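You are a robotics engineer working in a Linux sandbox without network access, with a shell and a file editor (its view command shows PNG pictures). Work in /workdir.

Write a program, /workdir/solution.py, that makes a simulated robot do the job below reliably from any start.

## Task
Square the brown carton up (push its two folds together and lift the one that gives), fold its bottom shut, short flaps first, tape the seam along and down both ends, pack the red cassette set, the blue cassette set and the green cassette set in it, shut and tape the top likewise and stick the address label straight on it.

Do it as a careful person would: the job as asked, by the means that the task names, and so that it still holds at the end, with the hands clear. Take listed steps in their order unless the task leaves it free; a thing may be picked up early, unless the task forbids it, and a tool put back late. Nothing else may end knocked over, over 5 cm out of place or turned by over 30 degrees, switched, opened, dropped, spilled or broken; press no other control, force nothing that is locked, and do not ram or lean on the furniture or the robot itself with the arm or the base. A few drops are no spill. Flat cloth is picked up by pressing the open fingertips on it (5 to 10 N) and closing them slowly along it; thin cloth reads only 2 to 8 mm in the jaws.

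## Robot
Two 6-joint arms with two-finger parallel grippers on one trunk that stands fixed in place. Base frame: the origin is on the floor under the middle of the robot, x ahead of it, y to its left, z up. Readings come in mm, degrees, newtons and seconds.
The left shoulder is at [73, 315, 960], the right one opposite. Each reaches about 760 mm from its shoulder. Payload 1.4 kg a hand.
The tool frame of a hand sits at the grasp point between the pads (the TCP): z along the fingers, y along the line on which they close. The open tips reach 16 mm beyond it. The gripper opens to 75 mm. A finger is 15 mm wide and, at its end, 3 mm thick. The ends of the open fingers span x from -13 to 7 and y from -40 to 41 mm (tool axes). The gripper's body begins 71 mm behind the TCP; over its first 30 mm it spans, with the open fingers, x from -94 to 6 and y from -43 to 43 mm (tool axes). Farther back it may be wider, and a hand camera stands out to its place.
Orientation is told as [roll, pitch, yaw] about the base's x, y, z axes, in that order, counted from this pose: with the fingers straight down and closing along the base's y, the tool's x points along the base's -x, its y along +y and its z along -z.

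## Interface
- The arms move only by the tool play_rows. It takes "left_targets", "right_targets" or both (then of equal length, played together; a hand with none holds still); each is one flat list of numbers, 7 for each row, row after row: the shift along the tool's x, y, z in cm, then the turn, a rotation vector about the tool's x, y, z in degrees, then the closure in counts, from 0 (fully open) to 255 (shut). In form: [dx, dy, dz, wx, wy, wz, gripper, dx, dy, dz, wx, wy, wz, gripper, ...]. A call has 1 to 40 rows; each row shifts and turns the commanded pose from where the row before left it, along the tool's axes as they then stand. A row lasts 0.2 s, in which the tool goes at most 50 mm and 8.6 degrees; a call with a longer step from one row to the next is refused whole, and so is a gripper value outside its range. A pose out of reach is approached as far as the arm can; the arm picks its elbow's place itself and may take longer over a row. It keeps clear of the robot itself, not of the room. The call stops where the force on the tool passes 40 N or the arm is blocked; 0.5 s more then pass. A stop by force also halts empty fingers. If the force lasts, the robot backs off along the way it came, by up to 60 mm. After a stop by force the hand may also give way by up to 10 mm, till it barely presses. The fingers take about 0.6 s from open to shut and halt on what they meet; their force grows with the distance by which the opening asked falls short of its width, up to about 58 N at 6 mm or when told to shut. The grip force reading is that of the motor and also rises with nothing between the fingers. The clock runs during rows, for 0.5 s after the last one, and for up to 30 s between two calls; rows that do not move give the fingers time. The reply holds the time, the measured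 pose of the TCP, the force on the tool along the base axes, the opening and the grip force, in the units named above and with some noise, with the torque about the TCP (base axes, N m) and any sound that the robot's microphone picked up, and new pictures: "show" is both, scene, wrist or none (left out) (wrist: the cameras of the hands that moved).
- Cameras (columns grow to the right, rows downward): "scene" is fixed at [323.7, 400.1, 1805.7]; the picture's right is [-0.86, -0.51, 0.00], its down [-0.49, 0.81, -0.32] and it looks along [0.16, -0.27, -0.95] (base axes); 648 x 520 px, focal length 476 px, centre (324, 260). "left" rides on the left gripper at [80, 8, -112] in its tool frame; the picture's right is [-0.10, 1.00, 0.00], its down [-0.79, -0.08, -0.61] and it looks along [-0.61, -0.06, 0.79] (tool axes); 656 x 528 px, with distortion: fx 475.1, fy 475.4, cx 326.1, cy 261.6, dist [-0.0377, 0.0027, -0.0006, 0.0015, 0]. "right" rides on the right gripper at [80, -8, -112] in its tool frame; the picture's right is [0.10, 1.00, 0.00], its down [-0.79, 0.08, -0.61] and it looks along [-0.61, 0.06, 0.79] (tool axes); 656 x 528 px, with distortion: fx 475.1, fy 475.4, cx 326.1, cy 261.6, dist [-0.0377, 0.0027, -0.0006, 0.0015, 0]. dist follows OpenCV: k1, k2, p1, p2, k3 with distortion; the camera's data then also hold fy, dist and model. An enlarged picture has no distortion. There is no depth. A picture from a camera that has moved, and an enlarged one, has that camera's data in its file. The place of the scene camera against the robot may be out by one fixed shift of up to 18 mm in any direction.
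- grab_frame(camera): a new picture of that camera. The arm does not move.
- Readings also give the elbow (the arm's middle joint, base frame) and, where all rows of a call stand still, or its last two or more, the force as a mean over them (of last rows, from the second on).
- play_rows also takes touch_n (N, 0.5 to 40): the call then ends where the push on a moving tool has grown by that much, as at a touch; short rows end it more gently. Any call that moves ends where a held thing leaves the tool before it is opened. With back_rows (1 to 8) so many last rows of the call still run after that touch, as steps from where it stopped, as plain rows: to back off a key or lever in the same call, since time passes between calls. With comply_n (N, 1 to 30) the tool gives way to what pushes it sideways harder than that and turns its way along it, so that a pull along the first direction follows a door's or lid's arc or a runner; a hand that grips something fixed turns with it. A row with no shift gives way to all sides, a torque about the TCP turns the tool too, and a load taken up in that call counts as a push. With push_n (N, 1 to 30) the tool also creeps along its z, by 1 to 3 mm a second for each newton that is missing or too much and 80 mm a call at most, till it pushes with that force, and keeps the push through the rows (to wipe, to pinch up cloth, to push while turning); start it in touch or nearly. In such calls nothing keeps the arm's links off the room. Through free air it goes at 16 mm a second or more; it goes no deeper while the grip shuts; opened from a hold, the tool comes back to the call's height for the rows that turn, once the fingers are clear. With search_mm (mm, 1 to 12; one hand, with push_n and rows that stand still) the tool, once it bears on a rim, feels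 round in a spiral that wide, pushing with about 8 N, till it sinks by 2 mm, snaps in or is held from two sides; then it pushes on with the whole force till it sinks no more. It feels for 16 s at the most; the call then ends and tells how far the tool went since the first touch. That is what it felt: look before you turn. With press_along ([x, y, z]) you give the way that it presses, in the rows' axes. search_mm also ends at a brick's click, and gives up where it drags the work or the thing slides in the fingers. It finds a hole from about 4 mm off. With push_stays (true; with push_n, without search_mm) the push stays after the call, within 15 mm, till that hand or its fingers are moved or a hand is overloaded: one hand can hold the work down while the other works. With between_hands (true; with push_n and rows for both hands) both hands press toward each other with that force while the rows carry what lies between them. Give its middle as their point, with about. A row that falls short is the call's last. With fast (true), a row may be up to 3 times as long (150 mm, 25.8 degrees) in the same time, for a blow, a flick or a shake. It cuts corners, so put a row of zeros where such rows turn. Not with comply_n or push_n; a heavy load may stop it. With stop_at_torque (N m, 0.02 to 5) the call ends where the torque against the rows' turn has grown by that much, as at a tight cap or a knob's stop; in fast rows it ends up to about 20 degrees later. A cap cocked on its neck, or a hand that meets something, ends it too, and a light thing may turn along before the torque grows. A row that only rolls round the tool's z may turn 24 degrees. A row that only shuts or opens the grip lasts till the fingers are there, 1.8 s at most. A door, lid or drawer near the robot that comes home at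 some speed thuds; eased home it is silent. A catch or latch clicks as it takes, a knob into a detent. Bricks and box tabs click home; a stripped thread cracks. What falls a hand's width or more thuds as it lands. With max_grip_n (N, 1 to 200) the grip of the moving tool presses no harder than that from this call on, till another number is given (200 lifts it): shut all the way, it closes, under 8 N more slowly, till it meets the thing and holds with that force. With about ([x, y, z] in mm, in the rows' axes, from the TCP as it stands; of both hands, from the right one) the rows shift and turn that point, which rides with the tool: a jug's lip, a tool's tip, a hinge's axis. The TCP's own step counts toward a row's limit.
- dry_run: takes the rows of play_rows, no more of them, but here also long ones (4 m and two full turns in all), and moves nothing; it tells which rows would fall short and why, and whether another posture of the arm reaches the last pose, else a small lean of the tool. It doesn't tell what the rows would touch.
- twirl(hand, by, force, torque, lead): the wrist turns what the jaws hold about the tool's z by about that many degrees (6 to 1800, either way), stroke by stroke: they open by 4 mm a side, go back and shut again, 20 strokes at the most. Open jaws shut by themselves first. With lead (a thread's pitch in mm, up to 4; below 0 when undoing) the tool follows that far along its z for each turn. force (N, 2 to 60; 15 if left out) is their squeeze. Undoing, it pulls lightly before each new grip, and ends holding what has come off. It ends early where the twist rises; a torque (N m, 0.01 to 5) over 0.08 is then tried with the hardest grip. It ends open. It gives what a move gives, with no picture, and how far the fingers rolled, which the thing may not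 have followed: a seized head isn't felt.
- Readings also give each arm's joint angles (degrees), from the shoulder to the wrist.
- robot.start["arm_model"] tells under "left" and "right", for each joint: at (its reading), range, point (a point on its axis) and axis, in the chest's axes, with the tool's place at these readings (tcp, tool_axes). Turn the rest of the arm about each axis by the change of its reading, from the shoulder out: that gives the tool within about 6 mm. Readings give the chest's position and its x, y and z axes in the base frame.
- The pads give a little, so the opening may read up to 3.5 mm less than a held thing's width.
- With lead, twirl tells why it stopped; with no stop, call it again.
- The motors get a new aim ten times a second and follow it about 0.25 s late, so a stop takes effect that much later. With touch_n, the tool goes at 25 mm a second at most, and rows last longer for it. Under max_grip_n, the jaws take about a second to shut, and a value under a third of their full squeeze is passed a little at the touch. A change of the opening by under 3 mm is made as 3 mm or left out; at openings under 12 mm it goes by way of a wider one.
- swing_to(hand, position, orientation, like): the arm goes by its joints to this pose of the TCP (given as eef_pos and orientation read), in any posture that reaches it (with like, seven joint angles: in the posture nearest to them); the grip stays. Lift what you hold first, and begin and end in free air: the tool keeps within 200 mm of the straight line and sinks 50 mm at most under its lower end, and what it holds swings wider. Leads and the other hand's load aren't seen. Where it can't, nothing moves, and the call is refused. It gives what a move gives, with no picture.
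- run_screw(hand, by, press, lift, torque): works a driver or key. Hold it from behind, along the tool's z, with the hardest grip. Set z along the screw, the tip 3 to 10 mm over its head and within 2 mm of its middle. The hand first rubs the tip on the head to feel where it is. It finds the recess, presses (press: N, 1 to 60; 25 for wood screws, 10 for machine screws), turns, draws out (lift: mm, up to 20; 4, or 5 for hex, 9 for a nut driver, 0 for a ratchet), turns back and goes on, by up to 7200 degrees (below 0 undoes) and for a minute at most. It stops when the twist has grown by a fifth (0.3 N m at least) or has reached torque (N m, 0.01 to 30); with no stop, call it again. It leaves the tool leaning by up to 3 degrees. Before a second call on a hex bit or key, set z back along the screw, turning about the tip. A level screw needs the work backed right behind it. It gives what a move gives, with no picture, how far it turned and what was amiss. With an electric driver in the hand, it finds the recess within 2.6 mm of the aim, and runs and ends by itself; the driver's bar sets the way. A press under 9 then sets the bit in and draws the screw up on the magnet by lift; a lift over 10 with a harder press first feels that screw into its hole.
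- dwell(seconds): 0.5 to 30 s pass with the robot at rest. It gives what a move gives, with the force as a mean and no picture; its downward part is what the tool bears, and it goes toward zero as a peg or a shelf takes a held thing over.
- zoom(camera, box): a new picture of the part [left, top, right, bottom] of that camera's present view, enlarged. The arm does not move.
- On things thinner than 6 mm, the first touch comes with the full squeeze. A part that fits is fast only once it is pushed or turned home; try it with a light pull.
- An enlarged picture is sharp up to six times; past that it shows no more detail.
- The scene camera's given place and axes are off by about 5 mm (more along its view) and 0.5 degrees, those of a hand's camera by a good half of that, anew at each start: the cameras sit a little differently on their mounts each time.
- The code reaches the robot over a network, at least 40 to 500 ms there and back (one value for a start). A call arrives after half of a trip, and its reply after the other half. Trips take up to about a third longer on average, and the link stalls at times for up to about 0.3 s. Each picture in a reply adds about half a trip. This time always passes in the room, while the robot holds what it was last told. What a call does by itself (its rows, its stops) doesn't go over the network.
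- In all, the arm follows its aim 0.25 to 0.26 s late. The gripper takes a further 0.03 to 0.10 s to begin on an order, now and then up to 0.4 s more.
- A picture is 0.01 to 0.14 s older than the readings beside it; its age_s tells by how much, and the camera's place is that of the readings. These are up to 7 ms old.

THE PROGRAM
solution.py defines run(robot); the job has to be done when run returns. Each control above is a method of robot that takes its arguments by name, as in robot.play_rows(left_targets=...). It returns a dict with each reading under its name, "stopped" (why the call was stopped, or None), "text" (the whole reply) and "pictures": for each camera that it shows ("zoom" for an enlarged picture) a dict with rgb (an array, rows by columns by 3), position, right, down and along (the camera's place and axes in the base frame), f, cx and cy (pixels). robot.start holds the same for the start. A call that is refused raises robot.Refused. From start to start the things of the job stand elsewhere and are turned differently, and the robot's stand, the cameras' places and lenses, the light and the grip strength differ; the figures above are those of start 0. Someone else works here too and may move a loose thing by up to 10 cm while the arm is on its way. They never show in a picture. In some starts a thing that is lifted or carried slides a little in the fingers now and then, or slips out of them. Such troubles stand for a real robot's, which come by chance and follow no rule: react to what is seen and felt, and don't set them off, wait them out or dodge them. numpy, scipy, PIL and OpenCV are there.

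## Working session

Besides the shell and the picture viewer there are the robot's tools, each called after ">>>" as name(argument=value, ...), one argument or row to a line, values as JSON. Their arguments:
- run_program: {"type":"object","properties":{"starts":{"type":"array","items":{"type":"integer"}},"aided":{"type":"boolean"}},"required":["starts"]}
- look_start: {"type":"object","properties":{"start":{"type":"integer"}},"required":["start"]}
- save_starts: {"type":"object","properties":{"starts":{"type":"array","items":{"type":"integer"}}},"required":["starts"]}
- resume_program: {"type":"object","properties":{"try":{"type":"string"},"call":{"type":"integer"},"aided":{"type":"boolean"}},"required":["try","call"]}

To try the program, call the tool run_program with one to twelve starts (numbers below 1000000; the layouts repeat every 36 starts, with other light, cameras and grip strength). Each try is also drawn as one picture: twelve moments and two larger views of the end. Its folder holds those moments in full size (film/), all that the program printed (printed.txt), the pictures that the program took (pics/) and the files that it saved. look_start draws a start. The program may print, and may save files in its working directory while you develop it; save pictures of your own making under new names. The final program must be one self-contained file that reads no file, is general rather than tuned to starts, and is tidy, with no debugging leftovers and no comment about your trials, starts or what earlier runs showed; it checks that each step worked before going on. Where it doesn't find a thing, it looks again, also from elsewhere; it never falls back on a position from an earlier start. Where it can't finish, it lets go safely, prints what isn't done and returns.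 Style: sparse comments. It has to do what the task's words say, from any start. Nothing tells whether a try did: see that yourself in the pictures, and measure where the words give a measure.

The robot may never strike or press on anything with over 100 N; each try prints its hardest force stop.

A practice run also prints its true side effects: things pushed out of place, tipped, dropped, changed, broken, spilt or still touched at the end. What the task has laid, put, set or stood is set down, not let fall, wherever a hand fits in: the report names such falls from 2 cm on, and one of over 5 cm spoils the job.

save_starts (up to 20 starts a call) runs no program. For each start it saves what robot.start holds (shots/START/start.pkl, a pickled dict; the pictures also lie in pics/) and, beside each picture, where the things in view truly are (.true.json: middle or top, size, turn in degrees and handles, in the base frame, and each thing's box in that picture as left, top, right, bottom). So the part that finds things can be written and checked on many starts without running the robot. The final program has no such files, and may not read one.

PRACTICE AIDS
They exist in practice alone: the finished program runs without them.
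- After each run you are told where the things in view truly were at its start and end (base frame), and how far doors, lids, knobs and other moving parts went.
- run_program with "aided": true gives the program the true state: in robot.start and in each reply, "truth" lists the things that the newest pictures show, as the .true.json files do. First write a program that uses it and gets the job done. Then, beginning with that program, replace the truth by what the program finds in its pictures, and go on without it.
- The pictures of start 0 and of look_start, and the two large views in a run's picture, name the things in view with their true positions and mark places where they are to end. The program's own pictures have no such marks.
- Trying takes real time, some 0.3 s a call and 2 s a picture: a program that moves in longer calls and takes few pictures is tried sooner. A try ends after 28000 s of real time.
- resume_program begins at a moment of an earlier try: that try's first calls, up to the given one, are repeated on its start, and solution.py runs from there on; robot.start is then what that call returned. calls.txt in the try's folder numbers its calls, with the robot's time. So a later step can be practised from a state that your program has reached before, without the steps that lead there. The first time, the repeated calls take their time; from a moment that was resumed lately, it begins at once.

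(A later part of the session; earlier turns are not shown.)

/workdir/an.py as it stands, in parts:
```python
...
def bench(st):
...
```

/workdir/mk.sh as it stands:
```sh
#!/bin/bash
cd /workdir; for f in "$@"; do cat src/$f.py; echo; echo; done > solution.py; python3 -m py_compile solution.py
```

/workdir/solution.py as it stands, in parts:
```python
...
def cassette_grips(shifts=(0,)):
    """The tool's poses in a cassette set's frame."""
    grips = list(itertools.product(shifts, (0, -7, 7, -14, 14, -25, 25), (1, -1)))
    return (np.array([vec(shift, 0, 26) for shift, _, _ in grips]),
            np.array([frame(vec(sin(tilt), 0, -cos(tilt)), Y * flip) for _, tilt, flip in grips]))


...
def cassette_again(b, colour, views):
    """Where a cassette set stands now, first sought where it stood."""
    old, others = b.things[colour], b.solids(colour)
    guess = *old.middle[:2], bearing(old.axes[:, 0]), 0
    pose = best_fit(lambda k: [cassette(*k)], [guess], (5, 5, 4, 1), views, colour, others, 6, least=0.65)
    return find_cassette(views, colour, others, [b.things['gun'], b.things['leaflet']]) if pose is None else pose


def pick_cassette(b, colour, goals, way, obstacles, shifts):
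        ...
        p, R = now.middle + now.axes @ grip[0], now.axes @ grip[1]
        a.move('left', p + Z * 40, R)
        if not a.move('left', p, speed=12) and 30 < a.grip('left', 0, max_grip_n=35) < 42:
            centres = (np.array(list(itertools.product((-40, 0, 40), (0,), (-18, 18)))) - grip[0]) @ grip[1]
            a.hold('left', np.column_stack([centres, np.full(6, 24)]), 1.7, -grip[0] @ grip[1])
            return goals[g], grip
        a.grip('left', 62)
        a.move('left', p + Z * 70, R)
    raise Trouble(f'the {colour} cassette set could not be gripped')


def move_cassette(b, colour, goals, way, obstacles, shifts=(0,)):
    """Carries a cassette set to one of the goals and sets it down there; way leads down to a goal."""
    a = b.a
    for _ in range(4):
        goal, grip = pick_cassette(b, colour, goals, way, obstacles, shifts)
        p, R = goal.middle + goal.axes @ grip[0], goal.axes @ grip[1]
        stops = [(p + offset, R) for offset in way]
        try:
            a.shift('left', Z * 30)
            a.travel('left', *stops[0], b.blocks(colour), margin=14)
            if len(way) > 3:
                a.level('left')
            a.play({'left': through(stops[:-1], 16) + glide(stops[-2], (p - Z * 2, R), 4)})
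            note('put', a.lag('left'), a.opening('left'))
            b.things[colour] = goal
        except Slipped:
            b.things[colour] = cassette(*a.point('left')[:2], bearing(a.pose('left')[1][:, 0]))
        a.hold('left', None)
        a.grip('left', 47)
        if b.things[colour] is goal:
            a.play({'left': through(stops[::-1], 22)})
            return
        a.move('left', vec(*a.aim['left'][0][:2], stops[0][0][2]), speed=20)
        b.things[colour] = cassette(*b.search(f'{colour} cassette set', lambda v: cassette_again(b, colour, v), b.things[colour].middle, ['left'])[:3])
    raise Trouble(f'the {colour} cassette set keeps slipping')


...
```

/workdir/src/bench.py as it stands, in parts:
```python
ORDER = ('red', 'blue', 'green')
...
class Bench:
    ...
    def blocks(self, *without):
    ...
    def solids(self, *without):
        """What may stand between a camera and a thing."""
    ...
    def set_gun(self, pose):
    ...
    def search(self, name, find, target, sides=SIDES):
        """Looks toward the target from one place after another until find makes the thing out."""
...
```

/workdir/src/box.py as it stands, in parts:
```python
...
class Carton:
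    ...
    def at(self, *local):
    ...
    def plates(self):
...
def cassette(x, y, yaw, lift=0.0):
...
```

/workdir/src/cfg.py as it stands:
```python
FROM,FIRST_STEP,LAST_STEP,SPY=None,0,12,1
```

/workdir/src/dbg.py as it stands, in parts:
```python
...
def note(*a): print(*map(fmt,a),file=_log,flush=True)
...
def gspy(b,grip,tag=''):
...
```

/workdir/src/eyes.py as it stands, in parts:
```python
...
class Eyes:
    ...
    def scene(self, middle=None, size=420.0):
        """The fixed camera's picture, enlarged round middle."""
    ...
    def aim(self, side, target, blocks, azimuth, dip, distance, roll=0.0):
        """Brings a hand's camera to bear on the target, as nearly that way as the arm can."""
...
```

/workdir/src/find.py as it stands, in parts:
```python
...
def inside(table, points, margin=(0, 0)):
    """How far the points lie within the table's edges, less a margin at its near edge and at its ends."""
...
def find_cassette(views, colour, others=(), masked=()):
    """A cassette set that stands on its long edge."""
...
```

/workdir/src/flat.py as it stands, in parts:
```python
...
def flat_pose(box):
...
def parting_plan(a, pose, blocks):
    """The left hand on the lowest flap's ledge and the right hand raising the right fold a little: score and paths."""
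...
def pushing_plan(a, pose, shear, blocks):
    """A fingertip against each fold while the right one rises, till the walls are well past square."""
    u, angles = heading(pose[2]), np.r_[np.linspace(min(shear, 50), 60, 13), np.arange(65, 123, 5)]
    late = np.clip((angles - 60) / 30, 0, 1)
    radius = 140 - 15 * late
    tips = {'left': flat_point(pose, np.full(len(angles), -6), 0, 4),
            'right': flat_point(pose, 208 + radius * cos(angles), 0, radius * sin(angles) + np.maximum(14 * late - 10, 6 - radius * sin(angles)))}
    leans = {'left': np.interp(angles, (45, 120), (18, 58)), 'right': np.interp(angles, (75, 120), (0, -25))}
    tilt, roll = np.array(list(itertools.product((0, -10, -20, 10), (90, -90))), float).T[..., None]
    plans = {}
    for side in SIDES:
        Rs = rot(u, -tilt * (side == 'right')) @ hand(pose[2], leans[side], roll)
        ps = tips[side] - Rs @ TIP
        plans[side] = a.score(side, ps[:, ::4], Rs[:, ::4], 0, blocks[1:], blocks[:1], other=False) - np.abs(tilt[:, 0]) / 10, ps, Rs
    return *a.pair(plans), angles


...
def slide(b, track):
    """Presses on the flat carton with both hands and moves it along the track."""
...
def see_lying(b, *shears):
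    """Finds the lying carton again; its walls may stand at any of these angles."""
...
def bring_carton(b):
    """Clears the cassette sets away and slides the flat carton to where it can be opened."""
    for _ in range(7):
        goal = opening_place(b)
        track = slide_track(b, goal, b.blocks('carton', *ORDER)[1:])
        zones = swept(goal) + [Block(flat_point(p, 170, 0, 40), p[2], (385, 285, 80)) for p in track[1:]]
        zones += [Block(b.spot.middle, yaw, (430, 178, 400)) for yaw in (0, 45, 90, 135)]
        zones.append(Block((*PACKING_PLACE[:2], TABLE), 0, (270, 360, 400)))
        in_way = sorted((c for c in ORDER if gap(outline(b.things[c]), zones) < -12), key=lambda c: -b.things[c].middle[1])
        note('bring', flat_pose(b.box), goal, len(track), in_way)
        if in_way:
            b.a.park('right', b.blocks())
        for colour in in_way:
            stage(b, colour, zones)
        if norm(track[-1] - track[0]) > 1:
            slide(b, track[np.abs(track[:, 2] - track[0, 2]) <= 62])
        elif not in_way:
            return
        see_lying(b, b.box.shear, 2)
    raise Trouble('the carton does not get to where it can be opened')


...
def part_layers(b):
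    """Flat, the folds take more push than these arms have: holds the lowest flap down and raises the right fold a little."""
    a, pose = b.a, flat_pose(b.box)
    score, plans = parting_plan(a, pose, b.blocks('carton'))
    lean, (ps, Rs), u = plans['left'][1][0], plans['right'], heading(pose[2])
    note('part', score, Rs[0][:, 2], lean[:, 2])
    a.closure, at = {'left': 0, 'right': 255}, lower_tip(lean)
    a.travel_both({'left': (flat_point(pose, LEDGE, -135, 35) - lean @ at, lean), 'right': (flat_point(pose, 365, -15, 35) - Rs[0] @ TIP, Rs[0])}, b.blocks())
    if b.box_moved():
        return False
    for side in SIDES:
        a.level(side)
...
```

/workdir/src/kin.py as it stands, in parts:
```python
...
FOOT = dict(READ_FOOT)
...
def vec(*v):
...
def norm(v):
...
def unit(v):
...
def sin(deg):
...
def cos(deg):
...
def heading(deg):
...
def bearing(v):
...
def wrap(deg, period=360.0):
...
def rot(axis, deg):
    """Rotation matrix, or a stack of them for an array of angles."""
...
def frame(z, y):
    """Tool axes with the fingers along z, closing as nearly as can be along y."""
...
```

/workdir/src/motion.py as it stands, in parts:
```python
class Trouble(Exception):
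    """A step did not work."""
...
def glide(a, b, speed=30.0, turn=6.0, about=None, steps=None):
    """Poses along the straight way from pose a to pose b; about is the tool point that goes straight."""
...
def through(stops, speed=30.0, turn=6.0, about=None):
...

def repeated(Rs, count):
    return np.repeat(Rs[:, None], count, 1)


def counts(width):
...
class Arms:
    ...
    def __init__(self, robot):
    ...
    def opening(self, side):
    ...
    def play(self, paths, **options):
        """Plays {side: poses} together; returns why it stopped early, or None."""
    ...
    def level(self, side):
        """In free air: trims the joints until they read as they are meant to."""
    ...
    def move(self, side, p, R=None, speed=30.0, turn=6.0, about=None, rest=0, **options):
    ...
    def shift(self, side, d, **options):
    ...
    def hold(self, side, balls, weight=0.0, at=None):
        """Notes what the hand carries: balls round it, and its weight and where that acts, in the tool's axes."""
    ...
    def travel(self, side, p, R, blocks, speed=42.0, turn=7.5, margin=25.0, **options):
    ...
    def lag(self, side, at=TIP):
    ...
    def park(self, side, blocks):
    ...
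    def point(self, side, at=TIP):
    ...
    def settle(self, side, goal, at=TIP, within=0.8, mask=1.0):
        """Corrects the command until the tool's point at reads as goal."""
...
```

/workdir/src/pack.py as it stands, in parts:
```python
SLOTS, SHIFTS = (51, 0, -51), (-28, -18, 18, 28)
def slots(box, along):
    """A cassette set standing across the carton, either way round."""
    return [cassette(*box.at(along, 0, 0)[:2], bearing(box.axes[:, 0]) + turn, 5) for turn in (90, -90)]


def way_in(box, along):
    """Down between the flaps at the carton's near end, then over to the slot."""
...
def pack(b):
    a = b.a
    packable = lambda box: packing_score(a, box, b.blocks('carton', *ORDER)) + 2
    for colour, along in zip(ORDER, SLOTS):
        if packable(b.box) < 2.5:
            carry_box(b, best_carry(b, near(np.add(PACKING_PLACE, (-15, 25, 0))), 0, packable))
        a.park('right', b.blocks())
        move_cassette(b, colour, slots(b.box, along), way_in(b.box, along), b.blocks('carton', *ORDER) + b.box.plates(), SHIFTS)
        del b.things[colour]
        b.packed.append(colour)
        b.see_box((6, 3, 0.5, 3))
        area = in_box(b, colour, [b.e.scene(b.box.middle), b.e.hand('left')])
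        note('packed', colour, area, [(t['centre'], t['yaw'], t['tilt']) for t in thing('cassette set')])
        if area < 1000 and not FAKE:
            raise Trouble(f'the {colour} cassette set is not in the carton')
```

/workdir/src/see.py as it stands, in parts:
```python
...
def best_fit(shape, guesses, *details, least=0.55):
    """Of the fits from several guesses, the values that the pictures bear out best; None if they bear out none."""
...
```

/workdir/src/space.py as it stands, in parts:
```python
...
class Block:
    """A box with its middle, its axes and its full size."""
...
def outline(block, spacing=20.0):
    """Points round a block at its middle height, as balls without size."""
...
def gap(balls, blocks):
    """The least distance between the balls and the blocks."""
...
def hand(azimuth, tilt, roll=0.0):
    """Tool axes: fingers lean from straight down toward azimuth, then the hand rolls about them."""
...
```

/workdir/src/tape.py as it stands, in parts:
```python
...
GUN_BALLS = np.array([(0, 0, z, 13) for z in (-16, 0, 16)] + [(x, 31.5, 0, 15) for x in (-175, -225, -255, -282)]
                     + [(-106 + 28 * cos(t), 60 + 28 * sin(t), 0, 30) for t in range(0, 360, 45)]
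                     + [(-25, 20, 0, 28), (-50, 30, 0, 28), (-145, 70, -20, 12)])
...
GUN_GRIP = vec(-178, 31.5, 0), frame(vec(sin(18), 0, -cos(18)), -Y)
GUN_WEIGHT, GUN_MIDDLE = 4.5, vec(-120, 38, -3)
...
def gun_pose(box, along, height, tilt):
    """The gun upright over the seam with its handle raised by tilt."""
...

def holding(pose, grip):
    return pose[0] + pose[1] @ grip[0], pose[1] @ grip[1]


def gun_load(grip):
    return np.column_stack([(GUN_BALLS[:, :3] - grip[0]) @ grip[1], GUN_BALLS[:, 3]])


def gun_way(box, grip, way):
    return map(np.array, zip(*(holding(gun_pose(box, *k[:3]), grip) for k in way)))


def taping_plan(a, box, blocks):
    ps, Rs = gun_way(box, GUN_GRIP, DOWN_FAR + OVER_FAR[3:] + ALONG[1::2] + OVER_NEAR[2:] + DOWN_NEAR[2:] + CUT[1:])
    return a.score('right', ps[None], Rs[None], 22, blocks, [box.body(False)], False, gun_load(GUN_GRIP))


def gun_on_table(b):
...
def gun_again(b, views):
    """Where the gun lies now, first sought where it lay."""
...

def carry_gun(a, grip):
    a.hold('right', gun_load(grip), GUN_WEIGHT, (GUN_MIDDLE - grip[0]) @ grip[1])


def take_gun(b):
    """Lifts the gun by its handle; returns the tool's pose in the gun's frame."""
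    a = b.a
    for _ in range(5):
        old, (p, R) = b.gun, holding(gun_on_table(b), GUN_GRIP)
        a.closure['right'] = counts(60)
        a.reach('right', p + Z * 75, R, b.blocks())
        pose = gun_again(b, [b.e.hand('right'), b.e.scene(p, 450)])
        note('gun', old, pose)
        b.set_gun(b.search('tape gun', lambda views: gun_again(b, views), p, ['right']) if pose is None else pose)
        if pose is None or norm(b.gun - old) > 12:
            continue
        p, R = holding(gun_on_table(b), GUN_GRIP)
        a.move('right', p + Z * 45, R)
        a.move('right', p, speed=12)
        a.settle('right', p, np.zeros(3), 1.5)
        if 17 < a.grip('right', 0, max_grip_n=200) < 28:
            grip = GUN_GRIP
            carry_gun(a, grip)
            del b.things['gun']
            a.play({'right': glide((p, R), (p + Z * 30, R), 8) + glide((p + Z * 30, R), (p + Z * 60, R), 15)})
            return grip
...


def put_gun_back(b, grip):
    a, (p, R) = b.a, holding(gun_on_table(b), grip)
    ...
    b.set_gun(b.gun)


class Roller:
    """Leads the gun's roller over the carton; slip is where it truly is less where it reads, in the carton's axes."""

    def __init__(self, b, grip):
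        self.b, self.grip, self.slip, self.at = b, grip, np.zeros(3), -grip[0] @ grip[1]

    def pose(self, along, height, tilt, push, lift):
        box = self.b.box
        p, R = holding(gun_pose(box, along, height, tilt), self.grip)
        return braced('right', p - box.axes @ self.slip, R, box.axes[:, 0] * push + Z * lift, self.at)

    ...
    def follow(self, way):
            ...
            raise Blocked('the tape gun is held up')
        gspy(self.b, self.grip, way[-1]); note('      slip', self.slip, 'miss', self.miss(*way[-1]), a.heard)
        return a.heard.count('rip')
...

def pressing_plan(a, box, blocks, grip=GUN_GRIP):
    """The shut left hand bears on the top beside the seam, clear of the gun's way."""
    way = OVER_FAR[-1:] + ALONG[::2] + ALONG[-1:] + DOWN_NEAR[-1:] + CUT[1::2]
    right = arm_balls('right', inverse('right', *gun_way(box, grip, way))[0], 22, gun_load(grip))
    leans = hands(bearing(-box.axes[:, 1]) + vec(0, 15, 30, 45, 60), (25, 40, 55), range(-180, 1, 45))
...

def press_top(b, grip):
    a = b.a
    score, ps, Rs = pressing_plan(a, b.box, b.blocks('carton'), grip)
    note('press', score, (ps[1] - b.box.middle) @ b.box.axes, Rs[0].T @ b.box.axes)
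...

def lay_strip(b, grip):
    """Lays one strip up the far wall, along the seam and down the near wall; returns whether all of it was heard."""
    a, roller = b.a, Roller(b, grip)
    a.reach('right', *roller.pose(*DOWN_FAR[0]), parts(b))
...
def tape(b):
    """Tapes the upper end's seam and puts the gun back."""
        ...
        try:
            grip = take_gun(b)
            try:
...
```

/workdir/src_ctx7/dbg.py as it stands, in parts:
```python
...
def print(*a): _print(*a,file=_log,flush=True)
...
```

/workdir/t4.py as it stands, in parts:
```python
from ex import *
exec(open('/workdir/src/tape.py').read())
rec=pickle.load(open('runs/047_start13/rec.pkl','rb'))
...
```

```bash
cd /workdir; cp -r src src_ctx13; cat > src/carry.py <<'E'
LEANS = 0, 11, -11, 22, -22


def cassette_grips(shifts, tilts=(0, 7, 14, 25)):
    """The tool's poses in a cassette set's frame."""
    grips = list(itertools.product(shifts, sorted({*tilts, *(-t for t in tilts)}), (1, -1)))
    return (np.array([vec(shift, 0, 26) for shift, _, _ in grips]),
            np.array([frame(vec(sin(tilt), 0, -cos(tilt)), Y * flip) for _, tilt, flip in grips]))


def leaning(grips, lean):
    """The grips with the fingers leaning across the set, which tilts into line with them as they close."""
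    return grips[0] - vec(0, 14 * sin(lean), 17 * abs(sin(lean))), rot(X, lean) @ grips[1]


def from_above(thing, grips, way):
    ps = thing.middle + grips[0] @ thing.axes.T
    return ps[:, None] + way, repeated(thing.axes @ grips[1], len(way))


def putting_scores(a, goal, grips, way, obstacles):
    return a.score('left', *from_above(goal, grips, way), 46, obstacles, other=False)


def taking_scores(b, colour, grips, leans=LEANS):
    way, around = np.outer((0, 30, 70), Z), b.blocks(colour)
    return np.array([b.a.score('left', *from_above(b.things[colour], leaning(grips, lean), way), 56 + abs(lean) / 2, around, other=False)
                     for lean in leans])


def cassette_again(b, colour, views):
    """Where a cassette set stands now, first sought where it stood."""
    old, others = b.things[colour], b.solids(colour)
    guess = *old.middle[:2], bearing(old.axes[:, 0]), 0
    pose = best_fit(lambda k: [cassette(*k)], [guess], (5, 5, 4, 1), views, colour, others, 6, least=0.65)
    return find_cassette(views, colour, others, [b.things['gun'], b.things['leaflet']]) if pose is None else pose


def pick_cassette(b, colour, goals, way, obstacles, grips):
    """Grips a cassette set so that it can be set down at one of the goals; returns that goal and the grip, or None."""
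    a, putting = b.a, np.array([putting_scores(b.a, g, grips, way, obstacles) for g in goals])[:, None]
    awkward = 6 * np.abs(grips[1][:, 0, 2]) + np.abs(grips[0][:, 0]) / 6 + np.abs(LEANS)[:, None] / 2.5
    for _ in range(5):
        thing, scores = b.things[colour], np.minimum(taking_scores(b, colour, grips), putting)
        table = np.minimum(scores, 7) * 3 - awkward - 0.3 * np.arange(len(goals))[:, None, None]
        g, i, k = np.unravel_index(np.argmax(table), table.shape)
        note('pick', colour, g, LEANS[i], grips[0][k], grips[1][k][:, 2], scores[g, i, k], goals[g].middle[:2])
        if scores[g, i, k] < -1:
            return None
        grip, width = (grips[0][k], grips[1][k]), 56 + abs(LEANS[i]) / 2
        p, R = holding((thing.middle, thing.axes), leaning(grip, LEANS[i]))
        a.closure['left'] = counts(width)
        a.reach('left', p + Z * 70, R, b.blocks())
        pose = cassette_again(b, colour, [b.e.hand('left'), b.e.scene(thing.middle, 380)])
        if pose is None:
            pose = b.search(f'{colour} cassette set', lambda views: cassette_again(b, colour, views), thing.middle, ['left'])
            b.things[colour] = cassette(*pose[:3])
            continue
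        now = b.things[colour] = cassette(*pose[:2], bearing(thing.axes[:, 0]) + wrap(pose[2] - bearing(thing.axes[:, 0]), 180))
        if norm(now.middle - thing.middle) > 12 or now.axes[:, 0] @ thing.axes[:, 0] < cos(10):
            continue
        p, R = holding((now.middle, now.axes), leaning(grip, LEANS[i]))
        a.move('left', p + Z * 45, R)
        if not a.move('left', p, speed=12) and 30 < a.grip('left', 0, max_grip_n=14) < 42 + abs(LEANS[i]) / 1.5:
            centres = (np.array(list(itertools.product((-40, 0, 40), (0,), (-18, 18)))) - grip[0]) @ grip[1]
            a.hold('left', np.column_stack([centres, np.full(6, 22)]), 1.7, -grip[0] @ grip[1])
            return goals[g], grip
        a.grip('left', width)
        a.move('left', p + Z * 70, R)
    raise Trouble(f'the {colour} cassette set could not be gripped')


def move_cassette(b, colour, goals, way, obstacles, grips):
    """Carries a cassette set to one of the goals, to which way leads down; returns False if no grip serves."""
    a = b.a
    for _ in range(4):
        picked = pick_cassette(b, colour, goals, way, obstacles, grips)
        if picked is None:
            return False
        goal, grip = picked
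        p, R = holding((goal.middle, goal.axes), grip)
        stops = [(p + offset, R) for offset in way]
        try:
            a.shift('left', Z * 30, speed=10)
            a.travel('left', *stops[0], b.blocks(colour), margin=14)
            a.level('left')
            a.play({'left': through(stops[:-1], 16) + glide(stops[-2], (p - Z * 2, R), 4)})
            note('put', a.lag('left'), a.opening('left'), a.reply['left_grasp_force'])
            b.things[colour] = goal
        except Slipped:
            b.things[colour] = cassette(*a.point('left')[:2], bearing(a.pose('left')[1] @ grip[1][0]))
        a.hold('left', None)
        a.grip('left', 47)
        if b.things[colour] is goal:
            a.play({'left': through(stops[::-1], 22)})
            return True
        a.move('left', vec(*a.aim['left'][0][:2], stops[0][0][2]), speed=20)
        b.things[colour] = cassette(*b.search(f'{colour} cassette set', lambda v: cassette_again(b, colour, v), b.things[colour].middle, ['left'])[:3])
    raise Trouble(f'the {colour} cassette set keeps slipping')


def parking_places(b, zones):
    """Places outside the zones at which the left hand can set a cassette set down and pick it up again, and their outlines."""
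    grid = itertools.product(np.arange(b.table[0] + 32, 660, 20), np.arange(-100, 780, 20), range(0, 180, 30))
    places = [cassette(*pose) for pose in grid]
    outlines, reach = np.array([outline(p) for p in places]), np.array([p.middle - FOOT['left'] for p in places]) * (1, 1, 0)
    radial = np.abs((unit(reach) * [p.axes[:, 0] for p in places]).sum(1))
    free = ((gap(outlines, zones) > 0) & (gap(outlines, b.blocks(*ORDER)[1:]) > 36) & (inside(b.table, outlines, (12, 18)).min(-1) > 0)
            & (norm(reach) > 235) & (norm(reach) < 485 + 55 * radial))
    return [p for p, ok in zip(places, free) if ok], outlines[free]


def clear_away(b, zones, also=()):
    """Sets the cassette sets that stand in the zones down outside them; returns whether any was moved."""
    waiting = [c for c in ORDER if c in b.things]
    todo = sorted((c for c in waiting if c in also or gap(outline(b.things[c]), zones) < -12), key=lambda c: -b.things[c].middle[1])
    if not todo:
        return False
    b.a.park('right', b.blocks())
    places, outlines = parking_places(b, zones)
    apart = lambda blocks: gap(outlines, blocks) > 27
    for _ in range(7):
        colour, old = todo[0], b.things[todo[0]]
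        free = np.flatnonzero(apart([b.things[c] for c in waiting if c != colour]))
        later = apart([b.things[c] for c in waiting if c not in todo]) * (len(todo) > 1)
        cost = [norm(places[i].middle - old.middle) / 400 - 3 * (later & apart([places[i]])).sum() / (later.sum() + 1) for i in free]
        best = free[np.argsort(cost)]
        goals = [turned for i in (*best[:8], *best[8::9][:8]) for turned in either_way(places[i])]
        if goals and move_cassette(b, colour, goals, np.outer((65, 12, 0), Z), b.blocks(colour), cassette_grips((0, -25, 25), (0, 12, 25, 38, 50))):
            todo.pop(0)
        else:
            todo = [c for c in waiting if c not in todo] + todo[1:] + todo[:1]
        if not todo:
            return True
    raise Trouble('there is no room for the cassette sets')


def either_way(block):
    return [Block(block.middle, rot(Z, turn) @ block.axes, block.size) for turn in (0, 180)]
E
python3 - <<'E'
p='/workdir/src/tape.py'; s=open(p).read()
s=s.replace('''def holding(pose, grip):
    return pose[0] + pose[1] @ grip[0], pose[1] @ grip[1]


''','')
i=s.index('def take_gun'); j=s.index('class Roller')
s=s[:i]+'''def gun_reach(b):
    """The hand's pose at the lying gun. Far out the fingers lean, and the gun rolls into line with them as it rises.

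    Also returns how far the handle has to rise for that."""
    (p, R), leans = holding(gun_on_table(b), GUN_GRIP), np.arange(0, 37, 4)
    ps, Rs = p + np.outer(sin(leans), Z * 6), rot(heading(b.gun[2]), leans) @ R
    score = b.a.score('right', ps[:, None] + np.outer((0, 75), Z), repeated(Rs, 2), 52, b.blocks('gun', 'carton'), other=False)
    best = np.argmax(np.minimum(score, 8) - leans / 8)
    note('gun lean', leans[best], score[best])
    return ps[best], Rs[best], 38 * sin(leans[best])


def take_gun(b):
    """Lifts the gun by its handle."""
    a = b.a
    for _ in range(5):
        old, (p, R, _) = b.gun, gun_reach(b)
        a.closure['right'] = counts(52)
        a.reach('right', p + Z * 75, R, b.blocks())
        pose = gun_again(b, [b.e.hand('right'), b.e.scene(p, 450)])
        note('gun', old, pose)
        b.set_gun(b.search('tape gun', lambda views: gun_again(b, views), p, ['right']) if pose is None else pose)
        if pose is None or norm(b.gun - old) > 12:
            continue
        p, R, rise = gun_reach(b)
        a.move('right', p + Z * 45, R)
        a.move('right', p, speed=12)
        a.settle('right', p, np.zeros(3), 1.5)
        if 17 < a.grip('right', 0, max_grip_n=12) < 27 + rise:
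            a.play({'right': [(p + Z * rise * share, R) for share in (0.3, 0.6, 1, 1)]}, max_grip_n=200)
            a.hold('right', gun_load(), GUN_WEIGHT, (GUN_MIDDLE - GUN_GRIP[0]) @ GUN_GRIP[1])
            del b.things['gun']
            a.play({'right': glide(a.aim['right'], (p + Z * 35, R), 8) + glide((p + Z * 35, R), (p + Z * 70, R), 15)})
            note('gun lifted', a.opening('right'), np.degrees(np.arccos(-R[2] @ GUN_GRIP[1][2] * -1)))
            return
        a.grip('right', 52)
        a.move('right', p + Z * 75, R)
    raise Trouble('the tape gun could not be gripped')


def put_gun_back(b):
    a, (p, R, rise) = b.a, gun_reach(b)
    a.reach('right', p + Z * 60, R, b.blocks())
    a.move('right', p + Z * (rise + 8), speed=12)
    a.shift('right', -Z * 6, speed=3)
    a.hold('right', None)
    a.play({'right': [(p + Z * (rise - 1), R)] * 2 + [(p + Z * rise * share, R, counts(52 - 30 * share)) for share in np.linspace(0.9, 0, 8)]})
    a.shift('right', Z * 80)
    b.set_gun(b.gun)


'''+s[j:]
s=s.replace('''def gun_load(grip):
    return np.column_stack([(GUN_BALLS[:, :3] - grip[0]) @ grip[1], GUN_BALLS[:, 3]])''','''def gun_load():
    return np.column_stack([(GUN_BALLS[:, :3] - GUN_GRIP[0]) @ GUN_GRIP[1], GUN_BALLS[:, 3]])''')
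s=s.replace('''def carry_gun(a, grip):
    a.hold('right', gun_load(grip), GUN_WEIGHT, (GUN_MIDDLE - grip[0]) @ grip[1])


''','')
for x,y in [("def gun_way(box, grip, way):","def gun_way(box, way):"),("holding(gun_pose(box, *k[:3]), grip)","holding(gun_pose(box, *k[:3]), GUN_GRIP)"),("gun_way(box, GUN_GRIP, ","gun_way(box, "),
 ("gun_load(GUN_GRIP)","gun_load()"),("def __init__(self, b, grip):\n        self.b, self.grip, self.slip, self.at = b, grip, np.zeros(3), -grip[0] @ grip[1]","def __init__(self, b):\n        self.b, self.slip, self.at = b, np.zeros(3), -GUN_GRIP[0] @ GUN_GRIP[1]"),
 ("tilt), self.grip)","tilt), GUN_GRIP)"),("gspy(self.b, self.grip,","gspy(self.b, GUN_GRIP,"),("def pressing_plan(a, box, blocks, grip=GUN_GRIP)","def pressing_plan(a, box, blocks)"),
 ("gun_way(box, grip, way))[0], 22, gun_load(grip))","gun_way(box, way))[0], 22, gun_load())"),("def press_top(b, grip)","def press_top(b)"),("b.blocks('carton'), grip)","b.blocks('carton'))"),
 ("def lay_strip(b, grip)","def lay_strip(b)"),("Roller(b, grip)","Roller(b)"),("press_top(b, grip)","press_top(b)"),("grip = take_gun(b)","take_gun(b)"),("lay_strip(b, grip)","lay_strip(b)"),("put_gun_back(b, grip)","put_gun_back(b)")]:
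    assert x in s,x; s=s.replace(x,y)
open(p,'w').write(s)
p='/workdir/src/motion.py'; s=open(p).read()
s=s.replace('''def repeated(''','''def holding(pose, grip):
    return pose[0] + pose[1] @ grip[0], pose[1] @ grip[1]


def repeated(''',1)
open(p,'w').write(s)
p='/workdir/src/pack.py'; s=open(p).read()
s=s.replace('''    return [cassette(*box.at(along, 0, 0)[:2], bearing(box.axes[:, 0]) + turn, 5) for turn in (90, -90)]''','''    return either_way(cassette(*box.at(along, 0, 0)[:2], bearing(box.axes[:, 1]), 5))''')
s=s.replace('''        move_cassette(b, colour, slots(b.box, along), way_in(b.box, along), b.blocks('carton', *ORDER) + b.box.plates(), SHIFTS)
''','''        for _ in range(3):
            if move_cassette(b, colour, slots(b.box, along), way_in(b.box, along), b.blocks('carton', *ORDER) + b.box.plates(), cassette_grips(SHIFTS)):
                break
            clear_away(b, [Block(b.box.middle, b.box.axes, (320, 280, 400))], [colour])
        else:
            raise Trouble(f'the {colour} cassette set is out of reach')
''')
open(p,'w').write(s)
p='/workdir/src/flat.py'; s=open(p).read()
i=s.index("        in_way = sorted("); j=s.index("        see_lying(b, b.box.shear, 2)")
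s=s[:i]+'''        note('bring', flat_pose(b.box), goal, len(track))
        cleared = clear_away(b, zones)
        if norm(track[-1] - track[0]) > 1:
            slide(b, track[np.abs(track[:, 2] - track[0, 2]) <= 62])
        elif not cleared:
            return
'''+s[j:]
s=s.replace("itertools.product((0, -10, -20, 10), (90, -90))), float).T[..., None]","itertools.product((0, -10, -20, -30, -40, 10), (90, -90))), float).T[..., None]")
s=s.replace("Rs = rot(u, -tilt * (side == 'right')) @","Rs = rot(u, -tilt * (side == 'right') * np.interp(angles, (10, 80), (0.6, 1))) @")
open(p,'w').write(s)
E
./mk3.sh 12 -; cat > /tmp/t.py <<'E'
import sys; sys.path.insert(0,'/workdir')
from an import *
import time
b=bench(0); fixed=b.blocks('carton',*ORDER); ys=range(60,301,40)
for yaw in (-120,-105,-90):
  print(yaw,list(ys))
  for x in (450,480,510):
    print(' ',x,[(int(parting_plan(b.a,vec(x,y,yaw),fixed)[0]),int(pushing_plan(b.a,vec(x,y,yaw),12,fixed)[0])) for y in ys])
for st in (0,3,6,7,8): b=bench(st); gun_reach(b)
E
OMP_NUM_THREADS=1 python3 /tmp/t.py | tr -d ','
```

```text
-120 [60 100 140 180 220 260 300]
  450 [(-4 -34) (-11 -35) (-11 -30) (-11 -29) (-10 -31) (-10 -32) (-19 -35)]
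  480 [(3 -40) (3 -35) (8 -30) (8 -29) (5 -31) (-4 -39) (-15 -48)]
  510 [(9 -39) (10 -35) (10 -34) (10 -39) (5 -45) (-2 -53) (-12 -61)]
-105 [60 100 140 180 220 260 300]
  450 [(5 2) (5 -10) (4 -15) (2 -19) (0 -22) (-1 -27) (-1 -30)]
  480 [(8 -12) (8 -16) (8 -21) (9 -27) (7 -33) (5 -28) (5 -29)]
  510 [(0 -27) (4 -31) (4 -35) (10 -39) (10 -34) (9 -29) (9 -32)]
-90 [60 100 140 180 220 260 300]
  450 [(-1 11) (0 14) (3 13) (9 12) (7 4) (4 -11) (0 -20)]
  480 [(-2 11) (-14 13) (3 13) (10 8) (9 -12) (9 -16) (6 -22)]
  510 [(-3 10) (-15 11) (3 3) (10 -6) (10 -14) (10 -24) (10 -34)]
gun lean 20 5.5
gun lean 12 7.3
gun lean 20 5.5
gun lean 12 6.1
gun lean 16 6.4
```

```bash
cd /workdir; ls; wc -l src/*.py; cat mk3.sh
```

```text
__pycache__
a1.py
an.py
c0.py
c1.py
c10.py
c11.py
c2.py
c3.py
c4.py
c5.py
c6.py
c7.py
c8.py
c9.py
cal1.py
cal13.pkl
cal2.pkl
cal24.pkl
cal7.pkl
crop.py
d1.py
d2.py
d3.py
d4.py
dry.pkl
ends.sh
ex.py
fake.py
flex.pkl
g1.py
g2.py
g3.py
k1.py
l1.py
last.sh
lay.py
layouts.pkl
lays.py
log.sh
log.txt
mk.sh
mk2.sh
mk3.sh
mklay.py
mont.py
pics
pv.py
res.py
runs
shots
show.py
solution.py
src
src_ctx13
src_ctx5
src_ctx7
start0
t1.py
t10.py
t11.py
t12.py
t2.py
t3.py
t4.py
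t5.py
t6.py
t7.py
t8.py
t9.py
tab.py
tables.pkl
tools.py
top.py
   102 src/bench.py
    65 src/box.py
   102 src/calib.py
    57 src/cam.py
   139 src/carry.py
     1 src/cfg.py
    92 src/dbg.py
    98 src/erect.py
   119 src/eyes.py
    85 src/find.py
   271 src/flat.py
   158 src/kin.py
   179 src/label.py
    33 src/main.py
   315 src/motion.py
    45 src/pack.py
     1 src/res.py
   134 src/see.py
   150 src/shut.py
   140 src/shut_ctx10.py
    94 src/shut_old.py
    89 src/space.py
   228 src/steps.py
   280 src/tape.py
    24 src/tape_old.py
   110 src/turn.py
    11 src/x0.py
    30 src/x1.py
     5 src/x10.py
    46 src/x11.py
    16 src/x2.py
    23 src/x3.py
    16 src/x4.py
    37 src/x5.py
    50 src/x6.py
    30 src/x7.py
    20 src/x8.py
    22 src/x9.py
    31 src/x_basic.py
  3448 total
#!/bin/bash
# mk3.sh LAST_STEP [RUN CKPT [extra part]] : dev build; prints the call to resume from
cd /workdir; P="kin space cam calib box see find motion eyes bench carry flat erect shut tape turn pack label main dbg"
for p in $P; do touch src/$p.py; done
if [ -n "$2" ] && [ "$2" != - ]; then f=$(ls -d /workdir/runs/$2*| head -1)/ck_$3.pkl; n=${FIRST:-$(( ${3//[!0-9]/} + 1 ))}; python3 -c "import pickle;print('resume','$f',pickle.load(open('$f','rb'))['call'])"; echo "FROM,FIRST_STEP,LAST_STEP,SPY='$f',$n,$1,${SPY:-1}" > src/cfg.py
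else echo "FROM,FIRST_STEP,LAST_STEP,SPY=None,0,$1,${SPY:-1}" > src/cfg.py; fi
./mk.sh $P cfg $4
```

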